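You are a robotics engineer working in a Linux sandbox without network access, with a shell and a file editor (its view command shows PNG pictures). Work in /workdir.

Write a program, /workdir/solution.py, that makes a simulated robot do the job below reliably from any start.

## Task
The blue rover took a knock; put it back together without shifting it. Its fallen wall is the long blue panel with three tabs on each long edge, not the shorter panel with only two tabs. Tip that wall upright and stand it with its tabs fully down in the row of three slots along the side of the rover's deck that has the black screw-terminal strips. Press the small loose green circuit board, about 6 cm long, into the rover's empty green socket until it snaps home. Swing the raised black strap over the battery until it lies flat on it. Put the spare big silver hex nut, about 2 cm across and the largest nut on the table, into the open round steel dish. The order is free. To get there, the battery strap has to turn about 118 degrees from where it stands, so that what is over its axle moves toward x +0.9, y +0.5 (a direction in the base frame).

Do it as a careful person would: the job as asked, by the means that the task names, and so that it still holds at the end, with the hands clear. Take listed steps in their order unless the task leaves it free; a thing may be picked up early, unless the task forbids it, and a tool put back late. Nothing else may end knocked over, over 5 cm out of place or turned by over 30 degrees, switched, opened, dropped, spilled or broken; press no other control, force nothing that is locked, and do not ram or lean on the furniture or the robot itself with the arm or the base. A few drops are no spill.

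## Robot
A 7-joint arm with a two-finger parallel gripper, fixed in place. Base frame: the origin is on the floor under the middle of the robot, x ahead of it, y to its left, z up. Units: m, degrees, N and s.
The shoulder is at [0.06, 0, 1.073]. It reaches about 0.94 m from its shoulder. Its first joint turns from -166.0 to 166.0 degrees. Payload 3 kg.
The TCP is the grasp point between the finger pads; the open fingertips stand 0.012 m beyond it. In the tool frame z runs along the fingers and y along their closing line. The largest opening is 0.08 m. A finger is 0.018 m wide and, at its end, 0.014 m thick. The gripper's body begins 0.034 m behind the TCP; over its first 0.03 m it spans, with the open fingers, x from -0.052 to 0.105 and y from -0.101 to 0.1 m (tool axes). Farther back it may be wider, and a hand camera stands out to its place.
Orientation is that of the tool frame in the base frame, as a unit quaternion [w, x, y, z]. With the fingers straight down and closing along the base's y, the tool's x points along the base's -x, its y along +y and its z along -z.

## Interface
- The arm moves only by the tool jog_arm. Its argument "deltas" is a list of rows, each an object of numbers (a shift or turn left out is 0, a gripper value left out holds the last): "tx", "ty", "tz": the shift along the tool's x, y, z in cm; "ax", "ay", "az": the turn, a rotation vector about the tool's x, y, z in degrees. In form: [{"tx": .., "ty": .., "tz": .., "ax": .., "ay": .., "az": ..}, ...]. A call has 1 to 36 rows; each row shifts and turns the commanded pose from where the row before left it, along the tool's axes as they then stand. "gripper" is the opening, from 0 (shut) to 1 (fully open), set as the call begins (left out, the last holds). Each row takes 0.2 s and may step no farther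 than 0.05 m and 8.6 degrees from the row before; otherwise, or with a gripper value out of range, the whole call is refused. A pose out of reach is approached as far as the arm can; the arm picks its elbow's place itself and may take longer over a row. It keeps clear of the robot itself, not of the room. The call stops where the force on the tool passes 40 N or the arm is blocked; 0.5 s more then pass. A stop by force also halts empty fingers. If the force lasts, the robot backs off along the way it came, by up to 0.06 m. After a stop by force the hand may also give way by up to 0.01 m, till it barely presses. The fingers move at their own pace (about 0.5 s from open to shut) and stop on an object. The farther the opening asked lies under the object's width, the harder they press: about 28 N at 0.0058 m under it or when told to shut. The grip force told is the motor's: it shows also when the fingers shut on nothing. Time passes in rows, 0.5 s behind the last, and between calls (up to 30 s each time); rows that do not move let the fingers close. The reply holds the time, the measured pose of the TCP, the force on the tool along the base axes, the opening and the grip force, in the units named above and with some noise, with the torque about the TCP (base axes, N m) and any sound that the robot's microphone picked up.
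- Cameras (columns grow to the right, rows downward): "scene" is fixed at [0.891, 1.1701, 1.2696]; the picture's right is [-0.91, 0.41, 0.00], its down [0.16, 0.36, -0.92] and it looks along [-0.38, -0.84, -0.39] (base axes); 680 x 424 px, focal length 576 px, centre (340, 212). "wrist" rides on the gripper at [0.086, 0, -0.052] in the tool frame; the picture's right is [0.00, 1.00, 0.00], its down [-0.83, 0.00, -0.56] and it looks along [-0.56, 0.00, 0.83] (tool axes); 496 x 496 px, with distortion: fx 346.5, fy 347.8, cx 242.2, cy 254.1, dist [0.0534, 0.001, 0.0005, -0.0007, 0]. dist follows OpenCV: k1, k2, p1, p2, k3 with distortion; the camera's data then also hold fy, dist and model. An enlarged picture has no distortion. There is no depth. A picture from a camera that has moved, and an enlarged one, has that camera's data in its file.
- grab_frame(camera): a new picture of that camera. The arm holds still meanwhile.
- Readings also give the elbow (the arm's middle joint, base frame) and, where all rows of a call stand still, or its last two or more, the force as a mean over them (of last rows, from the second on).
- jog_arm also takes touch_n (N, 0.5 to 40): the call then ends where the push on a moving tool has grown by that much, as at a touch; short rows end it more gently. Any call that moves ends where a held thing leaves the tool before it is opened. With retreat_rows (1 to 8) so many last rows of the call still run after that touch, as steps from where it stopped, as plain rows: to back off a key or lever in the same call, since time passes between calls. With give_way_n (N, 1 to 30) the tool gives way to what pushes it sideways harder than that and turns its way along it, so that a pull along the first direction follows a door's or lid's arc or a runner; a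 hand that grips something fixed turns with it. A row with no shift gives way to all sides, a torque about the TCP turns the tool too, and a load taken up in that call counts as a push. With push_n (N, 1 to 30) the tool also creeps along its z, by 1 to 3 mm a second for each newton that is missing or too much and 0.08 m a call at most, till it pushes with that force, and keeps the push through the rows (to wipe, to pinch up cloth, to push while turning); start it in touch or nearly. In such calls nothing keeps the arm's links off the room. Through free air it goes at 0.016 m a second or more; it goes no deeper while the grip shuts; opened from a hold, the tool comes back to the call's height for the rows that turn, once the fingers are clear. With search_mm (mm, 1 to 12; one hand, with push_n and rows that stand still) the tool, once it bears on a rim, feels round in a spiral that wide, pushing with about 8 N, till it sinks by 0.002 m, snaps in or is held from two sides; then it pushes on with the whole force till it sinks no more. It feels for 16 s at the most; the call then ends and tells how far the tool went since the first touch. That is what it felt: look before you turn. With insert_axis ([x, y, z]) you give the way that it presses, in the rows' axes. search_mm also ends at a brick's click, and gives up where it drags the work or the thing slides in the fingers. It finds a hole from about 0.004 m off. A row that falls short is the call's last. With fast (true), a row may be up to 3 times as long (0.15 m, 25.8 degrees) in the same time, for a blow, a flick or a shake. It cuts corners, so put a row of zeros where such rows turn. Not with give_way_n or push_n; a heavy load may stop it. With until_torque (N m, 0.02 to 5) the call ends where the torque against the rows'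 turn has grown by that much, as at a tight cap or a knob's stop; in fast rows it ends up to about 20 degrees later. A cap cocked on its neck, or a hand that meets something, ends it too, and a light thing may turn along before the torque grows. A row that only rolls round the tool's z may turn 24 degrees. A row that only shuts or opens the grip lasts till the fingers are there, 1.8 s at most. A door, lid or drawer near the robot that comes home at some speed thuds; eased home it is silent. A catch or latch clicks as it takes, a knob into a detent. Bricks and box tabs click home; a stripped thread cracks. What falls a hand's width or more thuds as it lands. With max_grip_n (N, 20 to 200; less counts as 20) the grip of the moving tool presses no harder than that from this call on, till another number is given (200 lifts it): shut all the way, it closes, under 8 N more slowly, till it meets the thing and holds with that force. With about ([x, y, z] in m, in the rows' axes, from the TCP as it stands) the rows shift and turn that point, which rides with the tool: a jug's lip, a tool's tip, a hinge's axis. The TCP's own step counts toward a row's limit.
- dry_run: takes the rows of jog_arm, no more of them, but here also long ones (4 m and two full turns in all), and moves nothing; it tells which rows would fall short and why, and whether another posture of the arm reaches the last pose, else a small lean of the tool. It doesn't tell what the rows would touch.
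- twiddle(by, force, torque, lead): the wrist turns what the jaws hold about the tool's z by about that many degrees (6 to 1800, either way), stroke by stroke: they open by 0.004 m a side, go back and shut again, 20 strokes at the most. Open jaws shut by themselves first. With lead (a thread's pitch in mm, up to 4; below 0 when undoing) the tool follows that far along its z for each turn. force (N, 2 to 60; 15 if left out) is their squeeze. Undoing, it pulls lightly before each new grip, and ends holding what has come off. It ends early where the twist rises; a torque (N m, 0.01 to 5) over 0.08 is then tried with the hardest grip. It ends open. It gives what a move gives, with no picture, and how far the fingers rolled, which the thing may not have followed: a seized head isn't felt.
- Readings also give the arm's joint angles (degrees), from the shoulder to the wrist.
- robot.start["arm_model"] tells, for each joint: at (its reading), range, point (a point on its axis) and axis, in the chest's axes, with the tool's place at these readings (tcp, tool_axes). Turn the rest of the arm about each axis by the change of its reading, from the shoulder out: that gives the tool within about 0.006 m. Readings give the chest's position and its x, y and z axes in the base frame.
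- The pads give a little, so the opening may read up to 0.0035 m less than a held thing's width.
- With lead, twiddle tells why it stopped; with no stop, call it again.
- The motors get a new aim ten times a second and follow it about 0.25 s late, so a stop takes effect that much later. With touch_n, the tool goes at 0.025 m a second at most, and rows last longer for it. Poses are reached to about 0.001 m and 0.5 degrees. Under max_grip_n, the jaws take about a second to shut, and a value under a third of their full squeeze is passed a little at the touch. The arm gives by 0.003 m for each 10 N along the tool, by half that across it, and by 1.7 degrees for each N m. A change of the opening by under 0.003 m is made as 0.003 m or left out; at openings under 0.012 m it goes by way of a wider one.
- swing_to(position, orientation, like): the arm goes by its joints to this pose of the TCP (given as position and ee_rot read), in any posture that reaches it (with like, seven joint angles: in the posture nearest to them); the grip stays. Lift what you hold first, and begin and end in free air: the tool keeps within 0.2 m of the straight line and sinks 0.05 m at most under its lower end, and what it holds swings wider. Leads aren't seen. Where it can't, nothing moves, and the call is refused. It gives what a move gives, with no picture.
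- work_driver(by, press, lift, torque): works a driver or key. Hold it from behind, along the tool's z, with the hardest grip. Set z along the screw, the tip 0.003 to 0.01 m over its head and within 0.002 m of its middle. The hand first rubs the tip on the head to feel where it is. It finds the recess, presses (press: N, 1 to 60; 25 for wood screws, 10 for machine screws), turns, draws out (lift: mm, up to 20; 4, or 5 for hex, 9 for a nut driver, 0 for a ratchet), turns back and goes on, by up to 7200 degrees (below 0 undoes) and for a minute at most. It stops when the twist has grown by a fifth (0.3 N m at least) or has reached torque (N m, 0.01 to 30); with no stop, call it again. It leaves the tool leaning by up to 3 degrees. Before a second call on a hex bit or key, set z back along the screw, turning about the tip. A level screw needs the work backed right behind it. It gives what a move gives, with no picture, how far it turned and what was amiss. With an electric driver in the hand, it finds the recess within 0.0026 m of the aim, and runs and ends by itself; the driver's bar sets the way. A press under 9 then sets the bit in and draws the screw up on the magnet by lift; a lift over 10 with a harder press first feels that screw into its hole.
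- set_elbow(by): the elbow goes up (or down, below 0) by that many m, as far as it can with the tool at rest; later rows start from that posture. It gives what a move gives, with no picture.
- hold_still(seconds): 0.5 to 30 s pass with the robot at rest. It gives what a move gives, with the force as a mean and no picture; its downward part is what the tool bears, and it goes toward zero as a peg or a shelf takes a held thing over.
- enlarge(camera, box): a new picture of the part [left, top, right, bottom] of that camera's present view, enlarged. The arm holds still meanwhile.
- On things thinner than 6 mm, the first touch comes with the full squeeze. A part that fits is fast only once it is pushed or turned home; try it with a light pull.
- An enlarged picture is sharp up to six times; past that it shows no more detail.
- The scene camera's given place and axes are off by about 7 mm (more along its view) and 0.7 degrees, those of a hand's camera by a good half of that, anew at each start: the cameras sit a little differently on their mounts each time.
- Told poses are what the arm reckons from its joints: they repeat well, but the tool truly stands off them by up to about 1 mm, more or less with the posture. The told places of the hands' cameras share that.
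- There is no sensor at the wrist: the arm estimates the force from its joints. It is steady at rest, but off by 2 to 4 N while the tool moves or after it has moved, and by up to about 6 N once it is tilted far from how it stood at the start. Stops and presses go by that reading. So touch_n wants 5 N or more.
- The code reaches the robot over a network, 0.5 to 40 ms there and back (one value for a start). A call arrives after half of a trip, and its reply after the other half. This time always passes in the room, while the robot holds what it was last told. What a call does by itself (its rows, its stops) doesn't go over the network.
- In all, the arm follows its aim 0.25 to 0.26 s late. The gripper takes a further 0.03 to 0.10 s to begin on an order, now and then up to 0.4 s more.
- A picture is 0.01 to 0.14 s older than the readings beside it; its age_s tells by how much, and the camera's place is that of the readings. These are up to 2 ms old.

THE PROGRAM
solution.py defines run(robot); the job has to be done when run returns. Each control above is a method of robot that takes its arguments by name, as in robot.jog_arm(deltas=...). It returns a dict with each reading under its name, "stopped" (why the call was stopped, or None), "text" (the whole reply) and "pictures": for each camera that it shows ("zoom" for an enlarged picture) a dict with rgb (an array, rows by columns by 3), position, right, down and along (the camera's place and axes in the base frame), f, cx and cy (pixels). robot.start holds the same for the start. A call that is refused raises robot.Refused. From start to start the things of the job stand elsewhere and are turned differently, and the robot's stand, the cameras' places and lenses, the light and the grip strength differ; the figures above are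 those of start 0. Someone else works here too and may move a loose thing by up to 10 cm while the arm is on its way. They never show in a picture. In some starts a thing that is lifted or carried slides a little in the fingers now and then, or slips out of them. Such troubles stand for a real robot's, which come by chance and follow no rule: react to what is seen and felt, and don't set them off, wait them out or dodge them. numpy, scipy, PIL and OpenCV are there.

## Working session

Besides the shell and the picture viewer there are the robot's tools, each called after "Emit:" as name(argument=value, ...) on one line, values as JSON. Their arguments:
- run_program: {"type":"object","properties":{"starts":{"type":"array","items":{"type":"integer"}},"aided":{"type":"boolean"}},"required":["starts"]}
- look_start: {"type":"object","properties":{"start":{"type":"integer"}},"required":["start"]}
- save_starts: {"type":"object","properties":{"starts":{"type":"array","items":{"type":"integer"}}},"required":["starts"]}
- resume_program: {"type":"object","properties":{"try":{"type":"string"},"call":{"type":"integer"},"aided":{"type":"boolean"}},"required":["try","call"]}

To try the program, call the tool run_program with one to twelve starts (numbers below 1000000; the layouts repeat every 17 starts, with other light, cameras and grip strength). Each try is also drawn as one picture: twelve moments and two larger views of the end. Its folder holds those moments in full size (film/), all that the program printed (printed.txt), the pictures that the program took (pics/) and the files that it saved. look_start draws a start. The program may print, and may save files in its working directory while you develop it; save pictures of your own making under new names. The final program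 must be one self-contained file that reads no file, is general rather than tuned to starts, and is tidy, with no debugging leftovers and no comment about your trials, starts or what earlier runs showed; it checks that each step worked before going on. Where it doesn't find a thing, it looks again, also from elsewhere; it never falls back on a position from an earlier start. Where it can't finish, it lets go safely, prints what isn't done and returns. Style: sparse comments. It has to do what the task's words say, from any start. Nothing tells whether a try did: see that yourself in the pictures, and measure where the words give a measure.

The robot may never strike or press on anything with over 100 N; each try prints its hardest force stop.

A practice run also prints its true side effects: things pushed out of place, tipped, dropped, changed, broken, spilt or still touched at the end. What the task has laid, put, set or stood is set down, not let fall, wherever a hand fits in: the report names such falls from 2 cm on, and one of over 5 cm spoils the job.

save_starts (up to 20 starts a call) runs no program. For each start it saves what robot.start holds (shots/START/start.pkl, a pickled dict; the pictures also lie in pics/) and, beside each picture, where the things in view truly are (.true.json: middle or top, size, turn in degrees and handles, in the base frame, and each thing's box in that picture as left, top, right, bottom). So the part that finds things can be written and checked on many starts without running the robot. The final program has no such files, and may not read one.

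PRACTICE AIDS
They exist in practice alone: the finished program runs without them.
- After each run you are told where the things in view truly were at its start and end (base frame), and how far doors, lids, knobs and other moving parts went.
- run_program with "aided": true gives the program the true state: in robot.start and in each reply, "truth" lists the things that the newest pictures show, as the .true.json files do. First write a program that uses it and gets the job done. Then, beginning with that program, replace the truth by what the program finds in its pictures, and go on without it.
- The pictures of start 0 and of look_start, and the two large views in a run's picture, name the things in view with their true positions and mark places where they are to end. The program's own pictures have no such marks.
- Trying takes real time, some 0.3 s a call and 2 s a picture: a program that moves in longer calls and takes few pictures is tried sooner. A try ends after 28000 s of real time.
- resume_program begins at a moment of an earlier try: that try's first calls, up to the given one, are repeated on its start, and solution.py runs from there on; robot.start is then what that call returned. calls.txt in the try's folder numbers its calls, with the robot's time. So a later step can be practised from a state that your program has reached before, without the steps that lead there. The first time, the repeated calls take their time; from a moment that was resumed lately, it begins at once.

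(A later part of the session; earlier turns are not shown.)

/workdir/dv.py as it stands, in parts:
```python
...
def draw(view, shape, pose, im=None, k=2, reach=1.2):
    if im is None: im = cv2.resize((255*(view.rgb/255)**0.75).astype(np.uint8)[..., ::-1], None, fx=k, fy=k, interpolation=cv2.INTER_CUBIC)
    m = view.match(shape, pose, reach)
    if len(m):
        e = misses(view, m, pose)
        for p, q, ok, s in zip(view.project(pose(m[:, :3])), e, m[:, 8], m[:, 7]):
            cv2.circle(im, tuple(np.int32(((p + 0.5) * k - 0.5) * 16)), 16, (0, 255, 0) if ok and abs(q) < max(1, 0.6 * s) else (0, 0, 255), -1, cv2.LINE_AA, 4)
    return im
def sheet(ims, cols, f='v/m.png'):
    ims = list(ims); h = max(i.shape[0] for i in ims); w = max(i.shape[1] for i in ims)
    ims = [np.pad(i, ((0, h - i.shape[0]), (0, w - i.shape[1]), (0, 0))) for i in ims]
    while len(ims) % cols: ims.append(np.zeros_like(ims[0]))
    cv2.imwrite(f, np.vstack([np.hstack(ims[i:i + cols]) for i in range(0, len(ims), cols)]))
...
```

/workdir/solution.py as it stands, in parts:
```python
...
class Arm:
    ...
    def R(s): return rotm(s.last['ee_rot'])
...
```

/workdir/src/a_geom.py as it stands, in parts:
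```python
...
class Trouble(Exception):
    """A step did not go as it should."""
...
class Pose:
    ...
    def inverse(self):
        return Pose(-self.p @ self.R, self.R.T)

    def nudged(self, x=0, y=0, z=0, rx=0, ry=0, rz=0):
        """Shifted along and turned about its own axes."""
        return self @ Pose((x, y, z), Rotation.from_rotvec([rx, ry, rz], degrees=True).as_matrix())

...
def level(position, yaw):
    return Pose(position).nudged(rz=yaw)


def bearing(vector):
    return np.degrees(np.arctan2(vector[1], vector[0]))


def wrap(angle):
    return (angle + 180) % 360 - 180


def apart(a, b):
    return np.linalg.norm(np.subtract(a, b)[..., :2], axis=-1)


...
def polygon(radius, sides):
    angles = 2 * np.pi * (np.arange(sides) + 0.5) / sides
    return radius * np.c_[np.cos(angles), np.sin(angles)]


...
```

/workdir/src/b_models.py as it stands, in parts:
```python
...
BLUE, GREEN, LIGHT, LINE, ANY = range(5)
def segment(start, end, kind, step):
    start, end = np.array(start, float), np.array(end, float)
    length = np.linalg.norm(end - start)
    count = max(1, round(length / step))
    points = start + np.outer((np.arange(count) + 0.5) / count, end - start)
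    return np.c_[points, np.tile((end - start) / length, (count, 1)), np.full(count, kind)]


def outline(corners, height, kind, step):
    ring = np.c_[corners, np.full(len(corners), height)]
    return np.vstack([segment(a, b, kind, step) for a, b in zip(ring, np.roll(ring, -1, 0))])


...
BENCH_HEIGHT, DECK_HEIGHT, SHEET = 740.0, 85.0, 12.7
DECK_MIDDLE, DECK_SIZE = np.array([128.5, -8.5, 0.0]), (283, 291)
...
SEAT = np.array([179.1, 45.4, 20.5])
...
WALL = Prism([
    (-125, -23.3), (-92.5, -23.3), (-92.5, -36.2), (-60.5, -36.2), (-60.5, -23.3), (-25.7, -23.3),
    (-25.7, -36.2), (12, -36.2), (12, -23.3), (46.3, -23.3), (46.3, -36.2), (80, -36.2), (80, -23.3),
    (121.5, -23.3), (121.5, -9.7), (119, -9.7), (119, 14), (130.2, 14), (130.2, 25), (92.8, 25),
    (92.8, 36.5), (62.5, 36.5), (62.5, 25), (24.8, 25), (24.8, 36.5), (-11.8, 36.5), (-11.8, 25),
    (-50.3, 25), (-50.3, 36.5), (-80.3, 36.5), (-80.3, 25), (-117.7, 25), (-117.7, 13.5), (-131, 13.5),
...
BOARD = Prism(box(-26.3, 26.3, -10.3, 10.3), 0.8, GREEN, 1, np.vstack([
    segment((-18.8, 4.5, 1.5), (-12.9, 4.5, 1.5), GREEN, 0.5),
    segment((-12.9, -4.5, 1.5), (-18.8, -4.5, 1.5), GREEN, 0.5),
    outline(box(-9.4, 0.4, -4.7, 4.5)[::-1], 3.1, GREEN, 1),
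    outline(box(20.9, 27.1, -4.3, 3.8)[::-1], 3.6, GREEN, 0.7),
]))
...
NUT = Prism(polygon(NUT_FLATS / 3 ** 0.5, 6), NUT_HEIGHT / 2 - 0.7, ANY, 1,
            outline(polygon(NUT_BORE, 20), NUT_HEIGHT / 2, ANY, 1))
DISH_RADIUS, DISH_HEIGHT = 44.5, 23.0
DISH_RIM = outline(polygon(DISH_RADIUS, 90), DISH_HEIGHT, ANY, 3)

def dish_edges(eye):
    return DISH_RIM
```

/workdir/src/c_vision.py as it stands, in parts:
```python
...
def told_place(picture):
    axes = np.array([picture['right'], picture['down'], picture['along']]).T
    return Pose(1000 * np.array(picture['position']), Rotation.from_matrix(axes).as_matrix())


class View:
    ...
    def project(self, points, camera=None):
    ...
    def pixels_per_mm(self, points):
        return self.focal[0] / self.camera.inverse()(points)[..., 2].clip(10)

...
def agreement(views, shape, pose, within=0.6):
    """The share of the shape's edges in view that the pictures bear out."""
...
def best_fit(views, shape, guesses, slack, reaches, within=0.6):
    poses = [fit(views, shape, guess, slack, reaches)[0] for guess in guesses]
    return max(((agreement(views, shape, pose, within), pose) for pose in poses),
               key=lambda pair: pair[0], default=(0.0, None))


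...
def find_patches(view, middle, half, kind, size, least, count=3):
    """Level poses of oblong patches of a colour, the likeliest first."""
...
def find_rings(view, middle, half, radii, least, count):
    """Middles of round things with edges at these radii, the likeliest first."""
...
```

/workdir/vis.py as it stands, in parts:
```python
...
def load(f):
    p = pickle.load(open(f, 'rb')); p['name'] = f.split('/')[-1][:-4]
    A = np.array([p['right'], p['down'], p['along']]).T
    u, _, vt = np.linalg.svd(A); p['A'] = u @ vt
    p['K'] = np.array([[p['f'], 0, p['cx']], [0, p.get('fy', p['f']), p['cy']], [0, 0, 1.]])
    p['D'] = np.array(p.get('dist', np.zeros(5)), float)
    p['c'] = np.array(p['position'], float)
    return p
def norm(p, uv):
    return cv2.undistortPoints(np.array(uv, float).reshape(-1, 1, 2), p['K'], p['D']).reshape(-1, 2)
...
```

```bash
cd /workdir && python3 - <<'E'
s=open('src/b_models.py').read()
a=s.index("SLOTS = "); b=s.index("SEAT = ")
s=s[:a]+"""SLOTS = np.vstack([segment(start, end, BLUE, 1)
                   for y0, y1 in ((-87.8, -52.6), (-19.8, 19.5), (53.1, 86.4))
                   for start, end in (((5, y0, 0), (-6, y0, 0)), ((-6.8, y0, 0), (-6.8, y1, 0)),
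                                      ((-6, y1, 0), (5, y1, 0)))])
DECK_MARKS = np.vstack([
    outline([(8, -127.6), (242.5, -128.3), (243.2, 109.8), (7.2, 111.7)], 0, LINE, 4),
    outline(box(102.15, 143.2, -51.3, 28.1), 27.4, LIGHT, 2),
    segment((165.9, 10, 22.7), (165.9, 70, 22.7), LIGHT, 1.5),
    segment((192.2, 70, 22.7), (192.2, 10, 22.7), LIGHT, 1.5),
])
"""+s[b:]
open('src/b_models.py','w').write(s)
E
cat > src/d_arm.py <<'E'
# ---------------------------------------------------------------- the arm

SHOULDER = np.array([60.0, 0.0, 1073.0])
FINGERTIP, FULL_GAP, CAMERA_LEAN = 12.0, 80.0, 34.2


def hand(position, yaw, lean=0.0):
    """Fingers down and the camera looking toward yaw; lean tips the camera toward straight down."""
    return level(position, yaw).nudged(ry=180 + lean)


def azimuth(position):
    return bearing(position - SHOULDER)


def hand_angles(pose):
    """Yaw and lean, the yaw counted within the range of the last joint."""
    middle = azimuth(pose.p) + 46
    return np.array([middle + wrap(bearing(pose.R[:, 1]) - 90 - middle),
                     np.degrees(np.arctan2(pose.R[2, 0], -pose.R[2, 2]))])


def rows_through(start, way, step, turn):
    rows = []
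    for goal in way:
        change = start.inverse() @ goal
        count = int(max(np.linalg.norm(change.p) / step, np.linalg.norm(change.twist) / turn)) + 1
        spin = change.twist / count
        for i in range(count):
            shift = change.p @ Pose().nudged(0, 0, 0, *spin * i).R / count / 10
            rows.append(dict(zip(('tx', 'ty', 'tz', 'ax', 'ay', 'az'), map(float, (*shift, *spin)))))
        start = goal
    return rows


class Arm:
    def __init__(self, robot):
        self.robot, self.lens = robot, robot.start['pictures']['wrist']
        self.read(robot.start)
        self.aim = self.pose
        self.mount = self.pose.inverse() @ told_place(self.lens)
        self.cruise = BENCH_HEIGHT + DECK_HEIGHT + 150

    def read(self, reply):
        w, x, y, z = reply['ee_rot']
        self.pose = Pose(1000 * np.array(reply['position']), Rotation.from_quat([x, y, z, w]).as_matrix())
        self.gap, self.force = 1000 * reply['width'], np.array(reply['ft_force'])
        self.stopped, self.heard, self.rested = reply['stopped'], str(reply.get('heard')), False

    def rest(self):
        if not self.rested:
            self.read(self.robot.hold_still(seconds=0.5))
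            self.rested = True

    def jog(self, way, step, turn=7, **options):
        rows = rows_through(self.aim, way, step, turn)
        for i in range(0, len(rows), 36):
            self.read(self.robot.jog_arm(deltas=rows[i:i + 36], **options))
            if self.stopped:
                break
        astray = self.stopped or np.linalg.norm(self.pose.p - way[-1].p) > 1.2
        self.aim = self.pose if astray else way[-1]

    def move(self, *way, step=40, **options):
        self.jog(way, step, **options)
        if self.stopped or np.linalg.norm(self.pose.p - way[-1].p) > 20:
            raise Trouble(f'a move ended early: {self.stopped}')

    def route(self, goal):
        start, end = (pose + UP * max(0, self.cruise - pose.p[2]) for pose in (self.aim, goal))
        first, change = hand_angles(start), hand_angles(end) - hand_angles(start)
        if apart(start.p, end.p) < 15 and abs(change).max() < 8:
            return [goal]
        stops = np.linspace(0, 1, 3 + int(abs(change[0]) // 45))[1:-1]
        return [start, *(hand(start.p + t * (end.p - start.p), *first + t * change) for t in stops), end, goal]

    def travel(self, goal, **options):
        """Up to cruising height, across, and down to the goal."""
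        self.move(*self.route(goal), **options)

    def reaches(self, goal, *onward):
        rows = rows_through(self.aim, self.route(goal) + list(onward), 2000, 90)
        return 'would fall short: row' not in self.robot.dry_run(deltas=rows)['text']

    def settle(self, goal, within=0.3, lever=40):
        """Closes in on the goal till points up to lever along the tool's x are within that of their places."""
        probes = np.array([(lever, 0, lever / 2), (-lever, 0, lever / 2)])
        self.move(goal, step=10)
        for _ in range(8):
            self.rest()
            if apart(self.pose(probes), goal(probes)).max() < within and abs(self.pose.p - goal.p)[2] < 0.7:
                break
            self.aim = self.pose
            self.move(goal.nudged(rz=1) + 2 * UP, goal)

    def lower(self, goal, force=5):
        """Feels its way to the goal; returns how far above it the tool stopped."""
        self.jog([goal], 1.2, touch_n=force)
        return self.pose.p[2] - goal.p[2]

    def press(self, force):
        self.read(self.robot.jog_arm(deltas=[{}] * 5, push_n=force))
        # The command stays sunk by as much as the arm gives.
        self.aim = self.pose - UP * 0.3 * force if False else self.pose + UP * -0.3 * force

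    def grip(self, gap):
        self.read(self.robot.jog_arm(deltas=[{}], gripper=gap / FULL_GAP))

    def looking_at(self, target, distance, yaw, lean=CAMERA_LEAN):
        tool = hand((0, 0, 0), yaw, lean)
        return tool + (target - (tool @ self.mount)([0, 0, distance]))

    def look(self, target=None, radius=0):
        """A picture from the wrist, enlarged to that radius about the target if one is given."""
        self.rest()
        camera = self.pose @ self.mount
        whole = View(self.lens, camera)
        half = np.inf if target is None else max(42, radius * whole.pixels_per_mm(target))
        if half > 220:
            return View(self.robot.grab_frame(camera='wrist')['pictures']['wrist'], camera, self.gap)
        middle = whole.project([target])[0].clip(half, whole.size - half)
        corners = [int(c) for c in (*middle - half, *middle + half)]
        return View(self.robot.enlarge(camera='wrist', box=corners)['pictures']['zoom'], camera, self.gap)


E
sed -i 's/self.aim = self.pose - UP \* 0.3 \* force if False else self.pose + UP \* -0.3 \* force/self.aim = self.pose + UP * -0.3 * force/' src/d_arm.py
cat > survey.py <<'E'
def run(robot):
    arm = Arm(robot)
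    pic = robot.start['pictures']['scene']
    scene = View(pic, told_place(pic))
    hints = find_patches(scene, np.array([400, 0, BENCH_HEIGHT + DECK_HEIGHT]), 700, BLUE, DECK_SIZE, 0.1)
    hints = [h for h in hints if 300 < apart(h.p, SHOULDER) < 850]
    print([(h.p, h.yaw) for h in hints])
    mid = hints[0].p; az = azimuth(mid)
    arm.move(arm.aim + 0.4 * (mid - arm.aim.p) * [1, 1, 0])
    g = arm.looking_at(mid, 380, az - 90)
    print(robot.dry_run(deltas=rows_through(arm.aim, arm.route(g), 2000, 90))['text'][:300])
    arm.travel(g); v = arm.look(); print(robot.jog_arm(deltas=[{}]).keys())
    patch = find_patches(v, mid, 250, BLUE, DECK_SIZE, 0.2)[0]
    s, rover = best_fit([v], rover_edges, [patch.nudged(rz=90 * k).nudged(*-DECK_MIDDLE) for k in range(4)], (20, 20, 5, 0, 0, 5), (14, 10, 6, 4, 2), 1)
    print(s, rover.p, rover.yaw)
    mid = rover(DECK_MIDDLE); vs = [v]
    for yaw, lean, d in ((-80, 0, 270), (0, 0, 270), (90, 34, 260), (120, 0, 270), (180, 34, 360)):
        g = arm.looking_at(mid, d, az + yaw, lean); print(arm.reaches(g))
        arm.travel(g); vs.append(arm.look())
    rover, m = fit(vs, rover_edges, rover, (20, 20, 5, 0, 0, 5), (8, 5, 3, 2, 1.5, 1), (3, 3, 3, .6, .6, .6)); arm.mount = arm.mount @ m
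    print(rover.p, rover.yaw, arm.mount.p, m.twist, [agreement([v], rover_edges, rover) for v in vs])
    spot = rover((30, 330, -DECK_HEIGHT))
    arm.travel(arm.looking_at(spot, 400, azimuth(spot) + 170)); arm.look()
    for y, x, r in ((260, -70, 150), (260, 80, 40), (340, 80, 30), (440, 70, 80)): arm.look(rover((x, y, -DECK_HEIGHT)), r)
    g = hand(rover((0, 15, 75)), rover.yaw - 90)
    arm.travel(g); vs = [arm.look(), arm.look(rover((0, 55, 0)), 45), arm.look(rover((0, -25, 0)), 60)]
    p, _ = fit(vs, rover_edges, rover, (2, 2, 1, 0, 0, .5), (2, 1.5, 1, .7)); q = rover.inverse() @ p; print('slots', q.p, q.twist, agreement(vs, rover_edges, p))
    g = hand(rover(SEAT + (0, 0, 70)), rover.yaw - 90)
    arm.travel(g); vs = [arm.look(), arm.look(rover(SEAT), 60)]
    p, _ = fit(vs, rover_edges, rover, (2, 2, 1, 0, 0, .5), (2, 1.5, 1, .7)); print('seat', rover.inverse()(p(SEAT)) - SEAT, p.yaw - rover.yaw, agreement(vs, rover_edges, p))
E
cat > hooks.py <<'E'


import pickle as _pk
np.set_printoptions(precision=2, suppress=True, linewidth=200)
_views = []
def _keep(look):
    def wrapped(self, *a, **k):
        v = look(self, *a, **k); n = len(_views); _views.append(1); v.n = n
        d = dict(v.__dict__, rgb=v.rgb.astype(np.uint8), camera=(v.camera.p, v.camera.R), tool=(self.pose.p, self.pose.R))
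        _pk.dump(d, open(f'v{n:03d}.pkl', 'wb'))
        return v
    return wrapped
Arm.look = _keep(Arm.look)
E
cat >> dv.py <<'E'
def getview(run, n, mount=None):
    d = pickle.load(open(glob.glob(f'/workdir/runs/{run:03d}_*/v{n:03d}.pkl')[0], 'rb'))
    v = View.__new__(View); v.__dict__.update(d); v.rgb = np.float32(v.rgb); v.tool = Pose(*d['tool'])
    v.camera = Pose(*d['camera']) if mount is None else v.tool @ mount
    return v
def pic(v, k=1):
    im = cv2.resize((255*(v.rgb/255)**0.75).astype(np.uint8)[..., ::-1], None, fx=k, fy=k, interpolation=cv2.INTER_AREA if k < 1 else cv2.INTER_CUBIC)
    cv2.putText(im, str(v.n), (4, 16), 0, 0.55, (0, 255, 255), 2); return im
E
cat src/*.py survey.py hooks.py > solution.py
```

```text
(no output)
```

Emit:
run_program(starts=[0,2,3,9], aided=true)

```text
start 0: the program ran to its end; ended at 49 s after 43 calls; force stops 0; side effects: none; picture: runs/013_start0/film.png
truly, at the start (base frame, m): slotted wall panel middle [0.269, 0.518, 0.746], turned -60.0 degrees; far deck slots top [0.508, 0.282, 0.812], turned 120.0 degrees; rover chassis middle [0.574, 0.429, 0.805], turned 120.0 degrees; battery strap middle [0.61, 0.269, 0.88], turned to 120.0 degrees (shut -3.0, open 170.0); nut middle [0.403, 0.615, 0.744], turned 135.0 degrees; steel parts dish middle [0.322, 0.7, 0.752], turned -138.0 degrees; work lamp switch middle [0.113, 0.585, 0.774], slid to 0.008 (shut 0.0, open 0.008); work lamp cord middle [0.077, 0.701, 0.754]
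truly, at the end (base frame, m): slotted wall panel middle [0.269, 0.518, 0.746], turned -60.0 degrees; rover chassis middle [0.574, 0.429, 0.805], turned 120.0 degrees; battery strap middle [0.61, 0.269, 0.88], turned to 120.0 degrees (shut -3.0, open 170.0); nut middle [0.403, 0.615, 0.744], turned 135.0 degrees; steel parts dish middle [0.322, 0.7, 0.752], turned -138.0 degrees; reverse switch middle [0.588, 0.389, 0.837], slid to 0.0 (shut 0.0, open 0.003); caster nut middle [0.601, 0.425, 0.827], turned 120.0 degrees; light switch middle [0.585, 0.388, 0.837], slid to 0.0 (shut 0.0, open 0.003); test button middle [0.577, 0.404, 0.835], slid to -0.0 (shut 0.0, open 0.001); caster nut middle [0.553, 0.397, 0.827], turned 120.0 degrees; rover battery middle [0.636, 0.307, 0.839], turned 120.0 degrees; motor nut middle [0.708, 0.316, 0.827], turned 120.0 degrees; motor nut middle [0.732, 0.329, 0.827], turned 120.0 degrees; timber stand middle [0.63, 0.321, 0.776], turned 120.0 degrees; motor nut middle [0.724, 0.289, 0.827], turned 120.0 degrees; motor nut middle [0.747, 0.302, 0.827], turned 120.0 degrees
truly, parts that move: battery strap turns from -3 (shut) to 170 (open) degrees: 120 at the start, 120 to 120 on the way, 120 at the end; work lamp switch slides from 0 (shut) to 8 (open) mm: 8 at the start, 8 to 8 on the way, 8 at the end; drive wheel turns from 0 (shut) to 360 (open) degrees: 0 at the start, 0 to 0 on the way, 0 at the end; drive wheel turns from 0 (shut) to 360 (open) degrees: 0 at the start, 0 to 0 on the way, 0 at the end; drive wheel turns from 0 (shut) to 360 (open) degrees: 0 at the start, 0 to 0 on the way, 0 at the end; test button slides from 0 (shut) to 1 (open) mm: -0 at the start, -0 to -0 on the way, -0 at the end; reverse switch slides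 from 0 (shut) to 3 (open) mm: 0 at the start, 0 to 0 on the way, 0 at the end; light switch slides from 0 (shut) to 3 (open) mm: 0 at the start, 0 to 0 on the way, 0 at the end
[(array([631.2 , 362.15, 825.  ]), np.float64(31.999999999999993)), (array([762.15, 427.62, 825.  ]), np.float64(28.0)), (array([740.32, 260.3 , 825.  ]), np.float64(144.0))]
every row is in reach
dict_keys(['stopped', 'text', 'clock', 'position', 'ee_rot', 'ft_force', 'mean force', 'ft_torque', 'width', 'grasp_force', 'joint angles', 'elbow', "joints allow a turn about the tool's z of", 'chest position', 'chest axes', 'truth', 'pictures'])
0.9074380165289256 [505.34 284.48 824.81] 30.05809172812396
True
True
True
True
True
[508.61 281.46 824.58] 30.614698630843982 [ 85.28  -1.04 -51.95] [-0.29  0.03 -0.51] [np.float64(0.9090909090909091), np.float64(0.8874388254486134), np.float64(0.866231647634584), np.float64(0.8858195211786372), np.float64(0.7735537190082644), np.float64(0.9004893964110929)]
slots [-0.72  0.77 -0.11] [0.   0.   0.13] 0.9168207024029574
seat [-0.28 -0.08 -0.17] 0.07629661801517429 0.8966244725738397

start 2: the program ran to its end; ended at 48 s after 43 calls; force stops 0; side effects: none; picture: runs/013_start2/film.png
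truly, at the start (base frame, m): slotted wall panel middle [0.198, 0.518, 0.746], turned -60.0 degrees; rover chassis middle [0.504, 0.429, 0.805], turned 120.0 degrees; battery strap middle [0.54, 0.269, 0.88], turned to 120.0 degrees (shut -3.0, open 170.0); nut middle [0.332, 0.615, 0.744], turned 135.0 degrees; steel parts dish middle [0.283, 0.72, 0.752], turned -36.0 degrees; motor nut middle [0.517, 0.214, 0.827], turned 120.0 degrees; motor nut middle [0.503, 0.241, 0.827], turned 120.0 degrees; motor nut middle [0.54, 0.226, 0.827], turned 120.0 degrees; motor nut middle [0.524, 0.254, 0.827], turned 120.0 degrees; drive wheel middle [0.484, 0.212, 0.778], turned to 0.0 degrees (shut 0.0, open 360.0); balance board middle [0.59, 0.032, 0.744], turned 135.0 degrees; balance wire middle [0.622, 0.156, 0.798]; balance wire middle [0.625, 0.157, 0.799]; balance wire middle [0.627, 0.158, 0.798]; balance wire middle [0.63, 0.16, 0.798]; balance board lead middle [0.624, 0.003, 0.746]
truly, at the end (base frame, m): slotted wall panel middle [0.198, 0.518, 0.746], turned -60.0 degrees; rover chassis middle [0.504, 0.429, 0.805], turned 120.0 degrees; battery strap middle [0.54, 0.269, 0.88], turned to 120.0 degrees (shut -3.0, open 170.0); nut middle [0.332, 0.615, 0.744], turned 135.0 degrees; steel parts dish middle [0.283, 0.72, 0.752], turned -36.0 degrees; reverse switch middle [0.517, 0.389, 0.837], slid to 0.0 (shut 0.0, open 0.003); caster nut middle [0.53, 0.425, 0.827], turned 120.0 degrees; light switch middle [0.514, 0.388, 0.837], slid to 0.0 (shut 0.0, open 0.003); test button middle [0.506, 0.404, 0.835], slid to -0.0 (shut 0.0, open 0.001); caster nut middle [0.482, 0.397, 0.827], turned 120.0 degrees; rover battery middle [0.565, 0.307, 0.839],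 turned 120.0 degrees; motor nut middle [0.637, 0.316, 0.827], turned 120.0 degrees; motor nut middle [0.661, 0.329, 0.827], turned 120.0 degrees; timber stand middle [0.559, 0.321, 0.776], turned 120.0 degrees; motor nut middle [0.653, 0.289, 0.827], turned 120.0 degrees; motor nut middle [0.677, 0.302, 0.827], turned 120.0 degrees
truly, parts that move: battery strap turns from -3 (shut) to 170 (open) degrees: 120 at the start, 120 to 120 on the way, 120 at the end; drive wheel turns from 0 (shut) to 360 (open) degrees: 0 at the start, 0 to 0 on the way, 0 at the end; test button slides from 0 (shut) to 1 (open) mm: -0 at the start, -0 to -0 on the way, -0 at the end; brass wool slides from 0 (shut) to 11 (open) mm: -0 at the start, -0 to -0 on the way, -0 at the end; work lamp switch slides from 0 (shut) to 8 (open) mm: 8 at the start, 8 to 8 on the way, 8 at the end; reverse switch slides from 0 (shut) to 3 (open) mm: 0 at the start, 0 to 0 on the way, 0 at the end; light switch slides from 0 (shut) to 3 (open) mm: 0 at the start, 0 to 0 on the way, 0 at the end
[(array([580.27, 354.87, 825.  ]), np.float64(31.999999999999993)), (array([711.22, 420.35, 825.  ]), np.float64(24.0)), (array([471.15, 565.85, 825.  ]), np.float64(24.0))]
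every row is in reach
dict_keys(['stopped', 'text', 'clock', 'position', 'ee_rot', 'ft_force', 'mean force', 'ft_torque', 'width', 'grasp_force', 'joint angles', 'elbow', "joints allow a turn about the tool's z of", 'chest position', 'chest axes', 'truth', 'pictures'])
0.9139072847682119 [439.58 280.63 828.42] 30.33457625989356
True
True
True
True
True
[437.03 281.74 824.78] 30.10588420046461 [ 86.48  -3.29 -47.84] [0.13 0.12 0.23] [np.float64(0.9105960264900662), np.float64(0.8466557911908646), np.float64(0.9119086460032626), np.float64(0.8826923076923077), np.float64(0.7861842105263158), np.float64(0.9021207177814029)]
slots [ 0.08 -0.44 -0.36] [0.   0.   0.02] 0.9090909090909091
seat [ 0.47  0.28 -0.15] -0.011069155133967001 0.890295358649789

start 3: the program ran to its end; ended at 48 s after 43 calls; force stops 0; side effects: none; picture: runs/013_start3/film.png
truly, at the start (base frame, m): slotted wall panel middle [0.269, 0.447, 0.746], turned -60.0 degrees; far deck slots top [0.508, 0.211, 0.812], turned 120.0 degrees; rover chassis middle [0.574, 0.358, 0.805], turned 120.0 degrees; battery strap middle [0.61, 0.198, 0.88], turned to 120.0 degrees (shut -3.0, open 170.0); nut middle [0.403, 0.544, 0.744], turned 135.0 degrees; steel parts dish middle [0.359, 0.651, 0.752], turned -41.0 degrees; work lamp switch middle [0.113, 0.515, 0.774], slid to 0.008 (shut 0.0, open 0.008); alcohol pad tin middle [0.184, 0.651, 0.749], turned 135.0 degrees; work lamp cord middle [0.077, 0.63, 0.754]; work lamp plug middle [-0.002, 0.641, 0.782], turned 135.0 degrees; brass wool middle [0.17, 0.735, 0.76], slid to -0.0 (shut 0.0, open 0.011); brass wool pot middle [0.17, 0.735, 0.752], turned 135.0 degrees; nail brush middle [0.297, 0.735, 0.757], turned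 -155.0 degrees; soldering station plug middle [-0.076, 0.716, 0.782], turned 135.0 degrees; controller module middle [0.446, 0.474, 0.742], turned 135.0 degrees; wire offcut middle [0.379, 0.716, 0.741], turned -116.0 degrees
truly, at the end (base frame, m): slotted wall panel middle [0.269, 0.447, 0.746], turned -60.0 degrees; rover chassis middle [0.574, 0.358, 0.805], turned 120.0 degrees; battery strap middle [0.61, 0.198, 0.88], turned to 120.0 degrees (shut -3.0, open 170.0); nut middle [0.403, 0.544, 0.744], turned 135.0 degrees; steel parts dish middle [0.359, 0.651, 0.752], turned -41.0 degrees; reverse switch middle [0.588, 0.319, 0.837], slid to 0.0 (shut 0.0, open 0.003); caster nut middle [0.601, 0.354, 0.827], turned 120.0 degrees; light switch middle [0.585, 0.317, 0.837], slid to 0.0 (shut 0.0, open 0.003); test button middle [0.577, 0.333, 0.835], slid to -0.0 (shut 0.0, open 0.001); caster nut middle [0.553, 0.326, 0.827], turned 120.0 degrees; rover battery middle [0.636, 0.236, 0.839], turned 120.0 degrees; motor nut middle [0.708, 0.245, 0.827], turned 120.0 degrees; motor nut middle [0.732, 0.258, 0.827], turned 120.0 degrees; timber stand middle [0.63, 0.251, 0.776], turned 120.0 degrees; motor nut middle [0.724, 0.218, 0.827], turned 120.0 degrees; motor nut middle [0.747, 0.232, 0.827], turned 120.0 degrees
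truly, parts that move: battery strap turns from -3 (shut) to 170 (open) degrees: 120 at the start, 120 to 120 on the way, 120 at the end; work lamp switch slides from 0 (shut) to 8 (open) mm: 8 at the start, 8 to 8 on the way, 8 at the end; brass wool slides from 0 (shut) to 11 (open) mm: -0 at the start, -0 to -0 on the way, -0 at the end; drive wheel turns from 0 (shut) to 360 (open) degrees: 0 at the start, 0 to 0 on the way, 0 at the end; drive wheel turns from 0 (shut) to 360 (open) degrees: 0 at the start, 0 to 0 on the way, 0 at the end; drive wheel turns from 0 (shut) to 360 (open) degrees: 0 at the start, 0 to 0 on the way, 0 at the end; test button slides from 0 (shut) to 1 (open) mm: -0 at the start, -0 to -0 on the way, -0 at the end; reverse switch slides from 0 (shut) to 3 (open) mm: 0 at the start, 0 to 0 on the way, 0 at the end
[(array([631.2, 289.4, 825. ]), np.float64(31.999999999999993)), (array([776.7 , 325.77, 825.  ]), np.float64(8.0)), (array([587.55, 464.  , 825.  ]), np.float64(96.00000000000001))]
every row is in reach
dict_keys(['stopped', 'text', 'clock', 'position', 'ee_rot', 'ft_force', 'mean force', 'ft_torque', 'width', 'grasp_force', 'joint angles', 'elbow', "joints allow a turn about the tool's z of", 'chest position', 'chest axes', 'truth', 'pictures'])
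0.9021207177814029 [507.33 212.38 819.98] 30.40022579306808
True
True
True
True
True
[507.67 211.88 824.62] 30.1448398762475 [ 89.04   1.39 -55.48] [-0.24  0.03  0.37] [np.float64(0.8727569331158238), np.float64(0.8735632183908046), np.float64(0.855973813420622), np.float64(0.8824593128390597), np.float64(0.5098360655737705), np.float64(0.8825448613376835)]
slots [-0.25  0.15  0.23] [0.   0.   0.03] 0.9434306569343066
seat [ 0.04  1.16 -0.2 ] 0.05880593994318417 0.8731501057082452

start 9: the program ran to its end; ended at 49 s after 43 calls; force stops 0; side effects: none; picture: runs/013_start9/film.png
truly, at the start (base frame, m): slotted wall panel middle [0.234, 0.482, 0.746], turned -60.0 degrees; far deck slots top [0.473, 0.246, 0.812], turned 120.0 degrees; rover chassis middle [0.539, 0.393, 0.805], turned 120.0 degrees; battery strap middle [0.575, 0.234, 0.88], turned to 120.0 degrees (shut -3.0, open 170.0); nut middle [0.368, 0.58, 0.744], turned 135.0 degrees; steel parts dish middle [0.317, 0.68, 0.752], turned -137.0 degrees; work lamp switch middle [0.078, 0.55, 0.774], slid to 0.008 (shut 0.0, open 0.008); alcohol pad tin middle [0.148, 0.686, 0.749], turned 135.0 degrees; work lamp cord middle [0.041, 0.665, 0.754]; work lamp plug middle [-0.037, 0.677, 0.782], turned 135.0 degrees; controller module middle [0.41, 0.509, 0.742], turned 135.0 degrees
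truly, at the end (base frame, m): slotted wall panel middle [0.234, 0.482, 0.746], turned -60.0 degrees; rover chassis middle [0.539, 0.393, 0.805], turned 120.0 degrees; battery strap middle [0.575, 0.234, 0.88], turned to 120.0 degrees (shut -3.0, open 170.0); nut middle [0.368, 0.58, 0.744], turned 135.0 degrees; steel parts dish middle [0.317, 0.68, 0.752], turned -137.0 degrees; reverse switch middle [0.552, 0.354, 0.837], slid to 0.0 (shut 0.0, open 0.003); caster nut middle [0.566, 0.389, 0.827], turned 120.0 degrees; light switch middle [0.55, 0.353, 0.837], slid to 0.0 (shut 0.0, open 0.003); test button middle [0.541, 0.369, 0.835], slid to -0.0 (shut 0.0, open 0.001); caster nut middle [0.518, 0.361, 0.827], turned 120.0 degrees; rover battery middle [0.6, 0.271, 0.839], turned 120.0 degrees; motor nut middle [0.673, 0.281, 0.827], turned 120.0 degrees; motor nut middle [0.697, 0.293, 0.827], turned 120.0 degrees; timber stand middle [0.595, 0.286, 0.776], turned 120.0 degrees; motor nut middle [0.688, 0.253, 0.827], turned 120.0 degrees; motor nut middle [0.712, 0.267, 0.827], turned 120.0 degrees
truly, parts that move: battery strap turns from -3 (shut) to 170 (open) degrees: 120 at the start, 120 to 120 on the way, 120 at the end; work lamp switch slides from 0 (shut) to 8 (open) mm: 8 at the start, 8 to 8 on the way, 8 at the end; drive wheel turns from 0 (shut) to 360 (open) degrees: 0 at the start, 0 to 0 on the way, 0 at the end; drive wheel turns from 0 (shut) to 360 (open) degrees: 0 at the start, 0 to 0 on the way, 0 at the end; drive wheel turns from 0 (shut) to 360 (open) degrees: 0 at the start, 0 to 0 on the way, 0 at the end; test button slides from 0 (shut) to 1 (open) mm: -0 at the start, -0 to -0 on the way, -0 at the end; brass wool slides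 from 0 (shut) to 11 (open) mm: -0 at the start, -0 to -0 on the way, -0 at the end; reverse switch slides from 0 (shut) to 3 (open) mm: 0 at the start, 0 to 0 on the way, 0 at the end
[(array([609.37, 245.75, 825.  ]), np.float64(124.0)), (array([485.7 , 449.45, 825.  ]), np.float64(116.00000000000001)), (array([718.5 , 362.15, 825.  ]), np.float64(19.999999999999996))]
every row is in reach
dict_keys(['stopped', 'text', 'clock', 'position', 'ee_rot', 'ft_force', 'mean force', 'ft_torque', 'width', 'grasp_force', 'joint angles', 'elbow', "joints allow a turn about the tool's z of", 'chest position', 'chest axes', 'truth', 'pictures'])
0.9184339314845025 [471.94 246.72 825.21] 29.98441561966591
True
True
True
True
True
[472.45 247.23 823.84] 29.973566477645672 [ 85.44   3.38 -50.83] [ 0.25 -0.28  0.03] [np.float64(0.9021207177814029), np.float64(0.8622950819672132), np.float64(0.8874388254486134), np.float64(0.8679927667269439), np.float64(0.7990196078431373), np.float64(0.8874388254486134)]
slots [ 0.08 -0.67 -0.02] [0.   0.   0.07] 0.9685767097966729
seat [ 0.09  0.35 -0.11] 0.11377119823438875 0.8955223880597015
```

```bash
cd /workdir && sed -i "s|glob.glob(f'/workdir/runs/{run:03d}_\*/v{n:03d}.pkl')\[0\]|glob.glob(f'/workdir/runs/{run[0]:03d}_start{run[1]}/v{n:03d}.pkl')[0]|" dv.py && cat > t.py <<'E'
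from dv import *
ims=[]
for st in (0,2,3,9):
    r=(13,st); v=getview(r,6); mid=v.camera([0,0,400]); mid[2]=740
    im=pic(v,1)
    def mark(ps,col,rad):
        for i,p in enumerate(ps):
            q=v.project([p])[0]; cv2.circle(im,tuple(np.int32(q)),rad,col,1); cv2.putText(im,str(i),tuple(np.int32(q)+rad),0,.5,col,1)
    w=find_patches(v,mid+UP*10,280,BLUE,(255,62),.3); b=find_patches(v,mid+UP*2,280,GREEN,(52,21),.2)
    n=find_rings(v,mid+UP*6,280,(8.6,4.25),.1,4); d=find_rings(v,mid+UP*23,280,(44,),.1,3)
    mark([p.p for p in w],(255,255,0),20); mark([p.p for p in b],(0,255,0),15); mark(n,(0,0,255),12); mark(d,(255,0,255),45)
    ims+= [im]+[pic(getview(r,k)) for k in (8,9,10)]
    g=[p.nudged(z=-3.65,rz=a).nudged(rx=f) for p in w[:1] for a in (0,180) for f in (0,180)]
    for q in g:
        s,p=best_fit([v],WALL,[q],(10,10,0,0,0,4),(12,8,4,2),1); print(st,'wall',round(s,2),p.p,round(p.yaw,2),p.R[2,2])
sheet(ims,4)
E
python3 t.py
```

```text
0 wall 0.95 [269.62 516.99 746.35] 120.17 1.0
0 wall 0.35 [274.68 505.54 746.35] 120.13 -1.0
0 wall 0.6 [268.32 516.55 746.35] -59.87 0.9999999999999998
0 wall 0.48 [276.22 505.85 746.35] -59.89 -0.9999999999999999
2 wall 0.95 [198.63 517.69 746.35] 119.8 0.9999999999999998
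2 wall 0.4 [197.26 517.14 746.35] 119.78 -1.0000000000000002
2 wall 0.62 [197.37 517.17 746.35] -60.26 0.9999999999999997
2 wall 0.5 [192.28 528.58 746.35] -60.18 -0.9999999999999998
3 wall 0.94 [268.27 447.74 746.35] 119.82 1.0
3 wall 0.39 [266.97 447.14 746.35] 119.83 -1.0
3 wall 0.62 [267.06 447.16 746.35] -60.22 1.0000000000000002
3 wall 0.45 [269.96 444.86 746.35] -60.19 -1.0
9 wall 0.91 [233.5  483.42 746.35] 119.79 0.9999999999999998
9 wall 0.43 [232.2  482.84 746.35] 119.77 -0.9999999999999999
9 wall 0.65 [232.25 482.87 746.35] -60.24 0.9999999999999998
9 wall 0.48 [227.26 494.35 746.35] -60.19 -1.0
```

View /workdir/v/m.png

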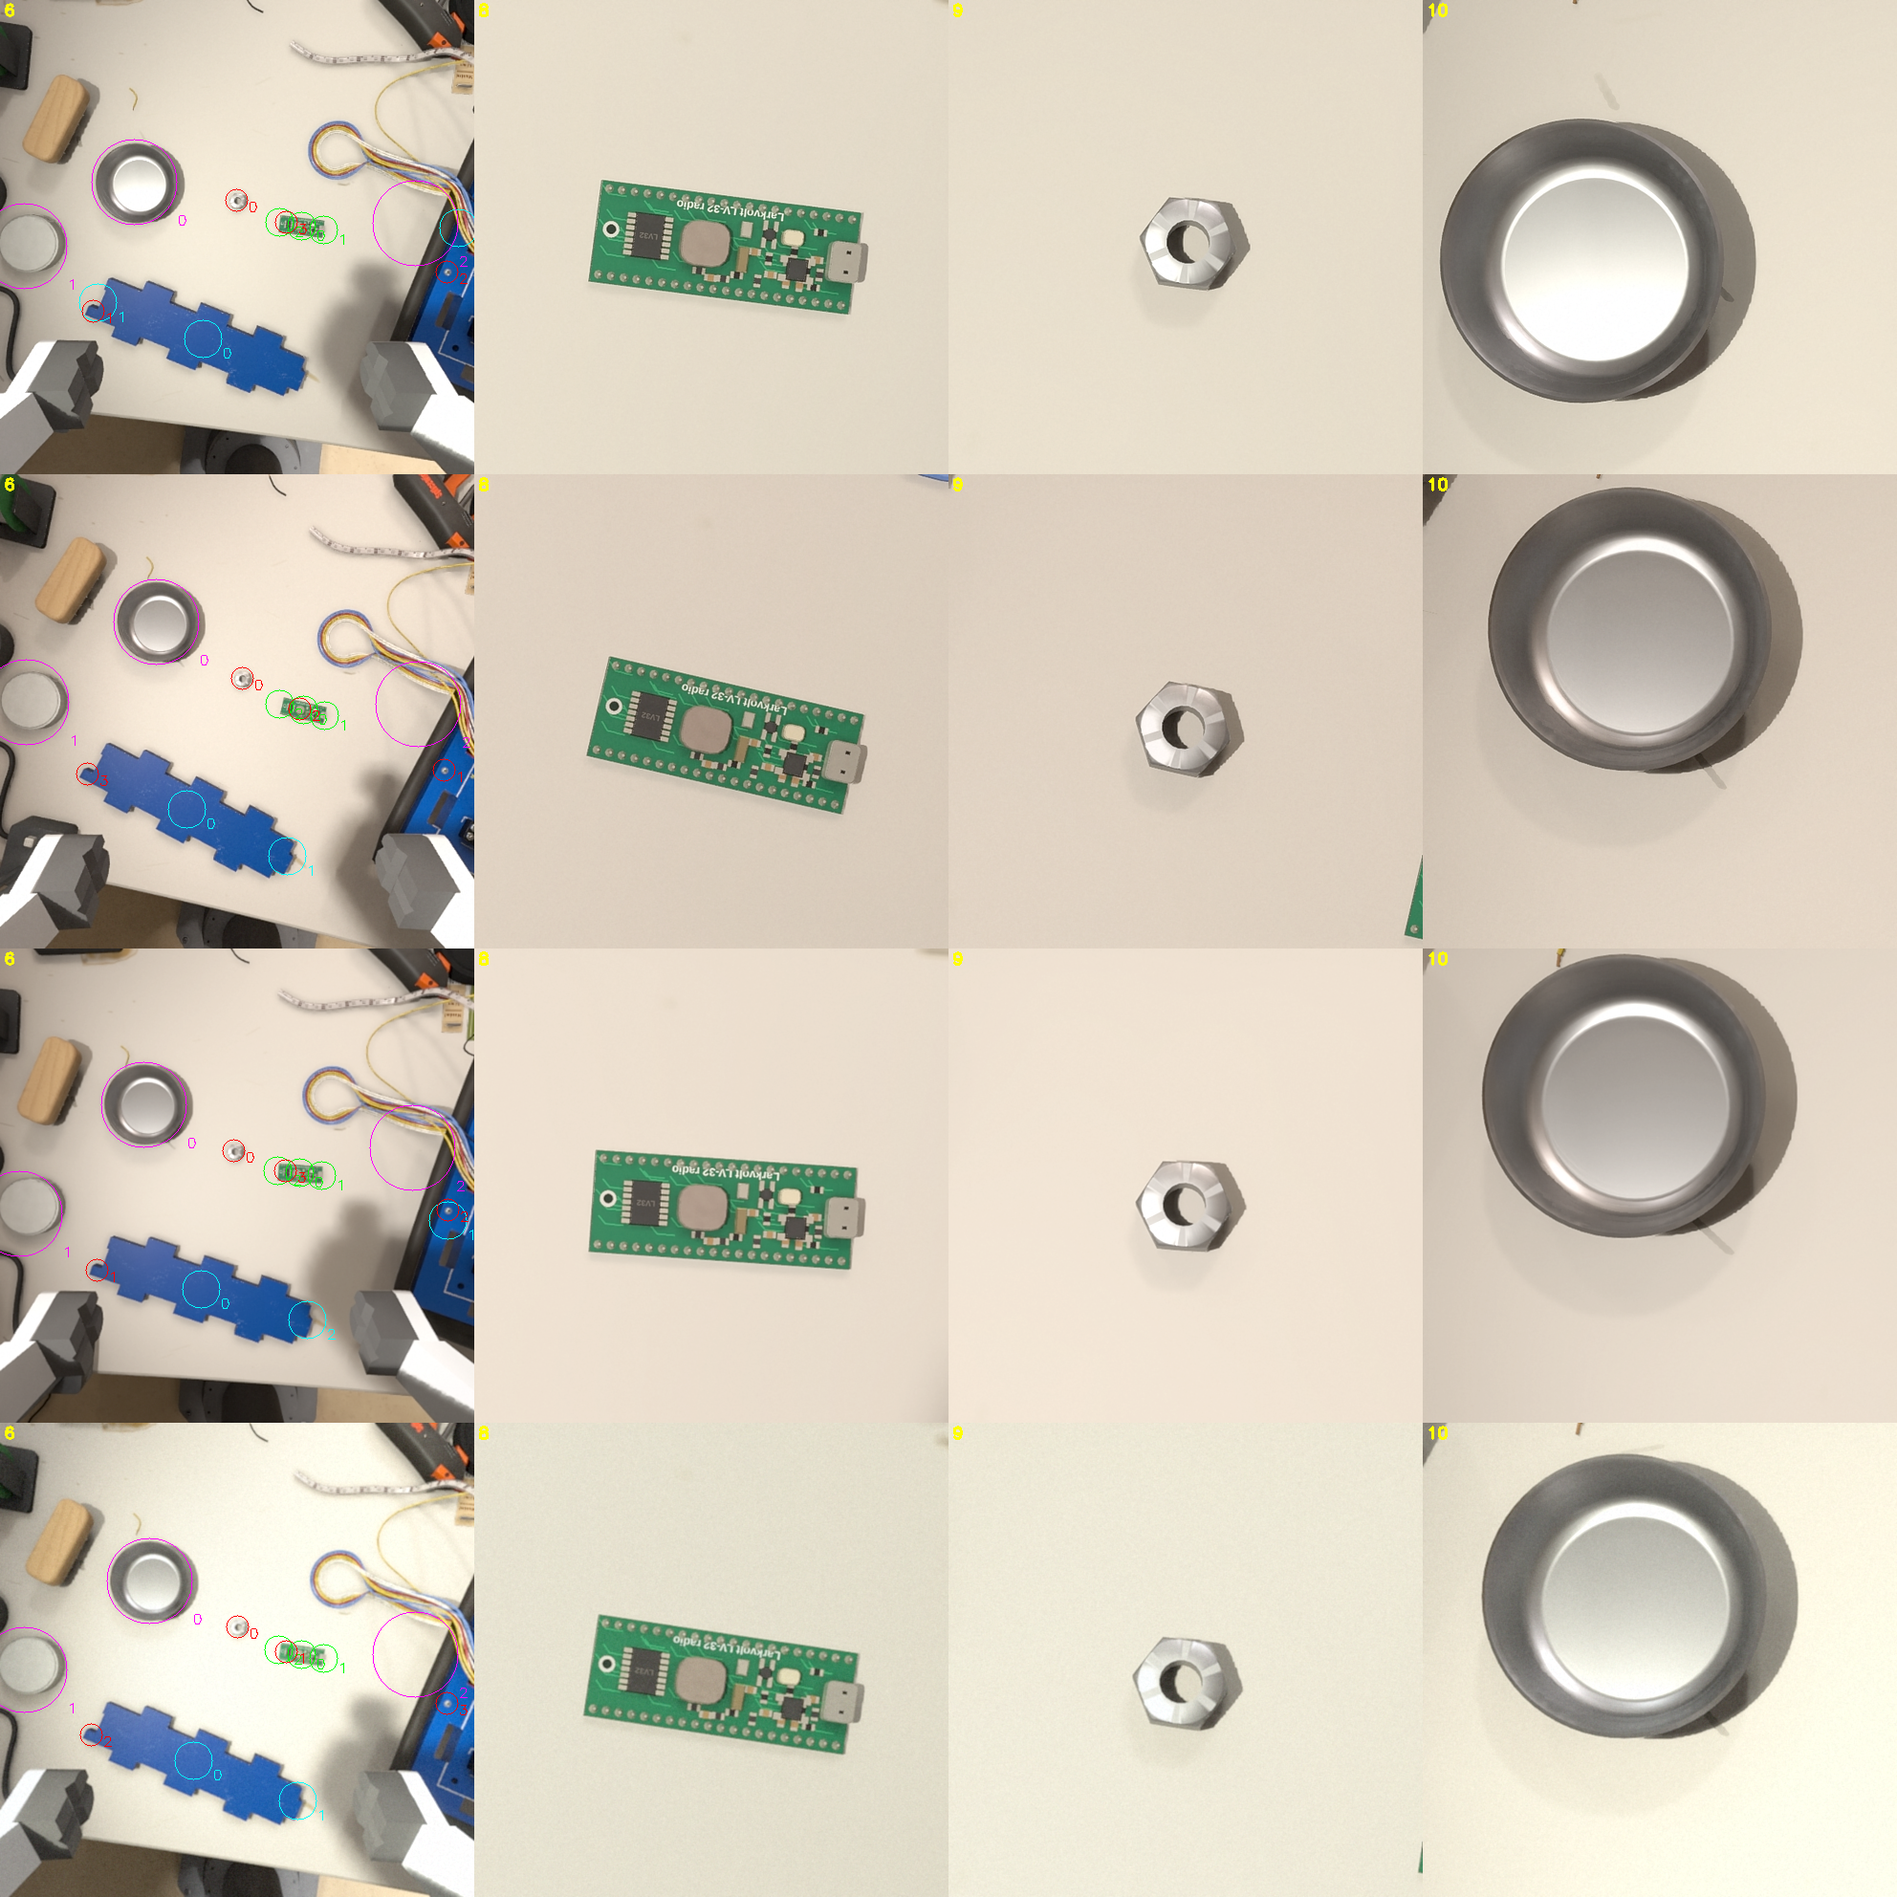

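```bash
cd /workdir && python3 - <<'E'
s=open('src/b_models.py').read()
s=s.replace("DISH_RIM = outline(polygon(DISH_RADIUS, 90), DISH_HEIGHT, ANY, 3)","DISH_RINGS = np.vstack([outline(polygon(DISH_RADIUS, 90), DISH_HEIGHT, ANY, 3), outline(polygon(29.5, 30), 1, ANY, 6)])").replace("return DISH_RIM","return DISH_RINGS")
open('src/b_models.py','w').write(s)
E
cat > t.py <<'E'
from dv import *
ims=[]
for st in (0,2,3,9):
    r=(13,st); v=getview(r,6); mid=v.camera([0,0,400]); mid[2]=739.5
    b=find_patches(v,mid+UP*.8,280,GREEN,(52,21),.2)[0]; z=getview(r,8)
    res=[best_fit([z],BOARD,[b.nudged(rz=a)],(3,3,0,0,0,4),(4,2.5,1.5,.7),.35) for a in (0,180)]; s,p=max(res,key=lambda x:x[0]); print('board',[round(x[0],2) for x in res],p.p,p.yaw); ims.append(draw(z,BOARD,p,k=1))
    n=find_rings(v,mid+UP*6,280,(8.6,4.25),.1,4)[0]; z=getview(r,9)
    res=[best_fit([z],NUT,[level(n-2*UP,a)],(2,2,0,0,0,10),(2.5,1.5,1,.6),.35) for a in (0,20,40)]; s,p=max(res,key=lambda x:x[0]); print('nut',[round(x[0],2) for x in res],p.p,p.yaw); ims.append(draw(z,NUT,p,k=1))
    ds=find_rings(v,mid+UP*23,280,(44,),.1,3); z=getview(r,10)
    print([round(best_fit([v],dish_edges,[Pose(d-23*UP)],(3,3,0,0,0,0),(3,2,1),1)[0],2) for d in ds])
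    s,p=best_fit([z],dish_edges,[Pose(ds[0]-23*UP)],(3,3,0,0,0,0),(3,2,1),1); print('dish',s,p.p); ims.append(draw(z,dish_edges,p,k=1))
    z=getview(r,7); w=find_patches(v,mid+UP*10,280,BLUE,(255,62),.3)[0]
    s,p=best_fit([z],WALL,[w.nudged(z=-3.65,rz=a) for a in (0,180)],(10,10,0,0,0,4),(12,8,4,2,1)); print('wall',s,p.p); ims.append(draw(z,WALL,p,k=1))
sheet(ims[:8],4)
E
python3 t.py
```

```text
board [np.float64(0.58), np.float64(0.8)] [445.45 544.41 740.3 ] -44.74827460800649
nut [np.float64(0.72), np.float64(0.58), np.float64(0.64)] [402.88 614.99 743.5 ] -5.499065890080235
[np.float64(0.63), np.float64(0.21), np.float64(0.22)]
dish 0.7916666666666666 [321.93 698.9  739.5 ]
wall 0.8961424332344213 [269.6  517.07 745.85]
board [np.float64(0.6), np.float64(0.79)] [374.7 543.7 740.3] -45.19319964191144
nut [np.float64(0.74), np.float64(0.58), np.float64(0.65)] [332.71 614.64 743.5 ] -4.017464683510039
[np.float64(0.67), np.float64(0.18), np.float64(0.19)]
dish 0.8083333333333333 [283.27 718.95 739.5 ]
wall 0.9210526315789473 [198.57 517.75 745.85]
board [np.float64(0.57), np.float64(0.79)] [444.29 473.85 740.3 ] -45.14824281449168
nut [np.float64(0.7), np.float64(0.59), np.float64(0.7)] [402.23 544.78 743.5 ] -6.302261115143264
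[np.float64(0.66), np.float64(0.27), np.float64(0.13)]
dish 0.8083333333333333 [358.41 650.4  739.5 ]
wall 0.9104477611940298 [268.24 447.78 745.85]
board [np.float64(0.6), np.float64(0.79)] [409.37 509.25 740.3 ] -45.26621453536411
nut [np.float64(0.72), np.float64(0.72), np.float64(0.68)] [367.44 580.14 743.5 ] -6.546011917842241
[np.float64(0.6), np.float64(0.19), np.float64(0.22)]
dish 0.8 [316.89 680.28 739.5 ]
wall 0.9497041420118343 [233.4  483.52 745.85]
```

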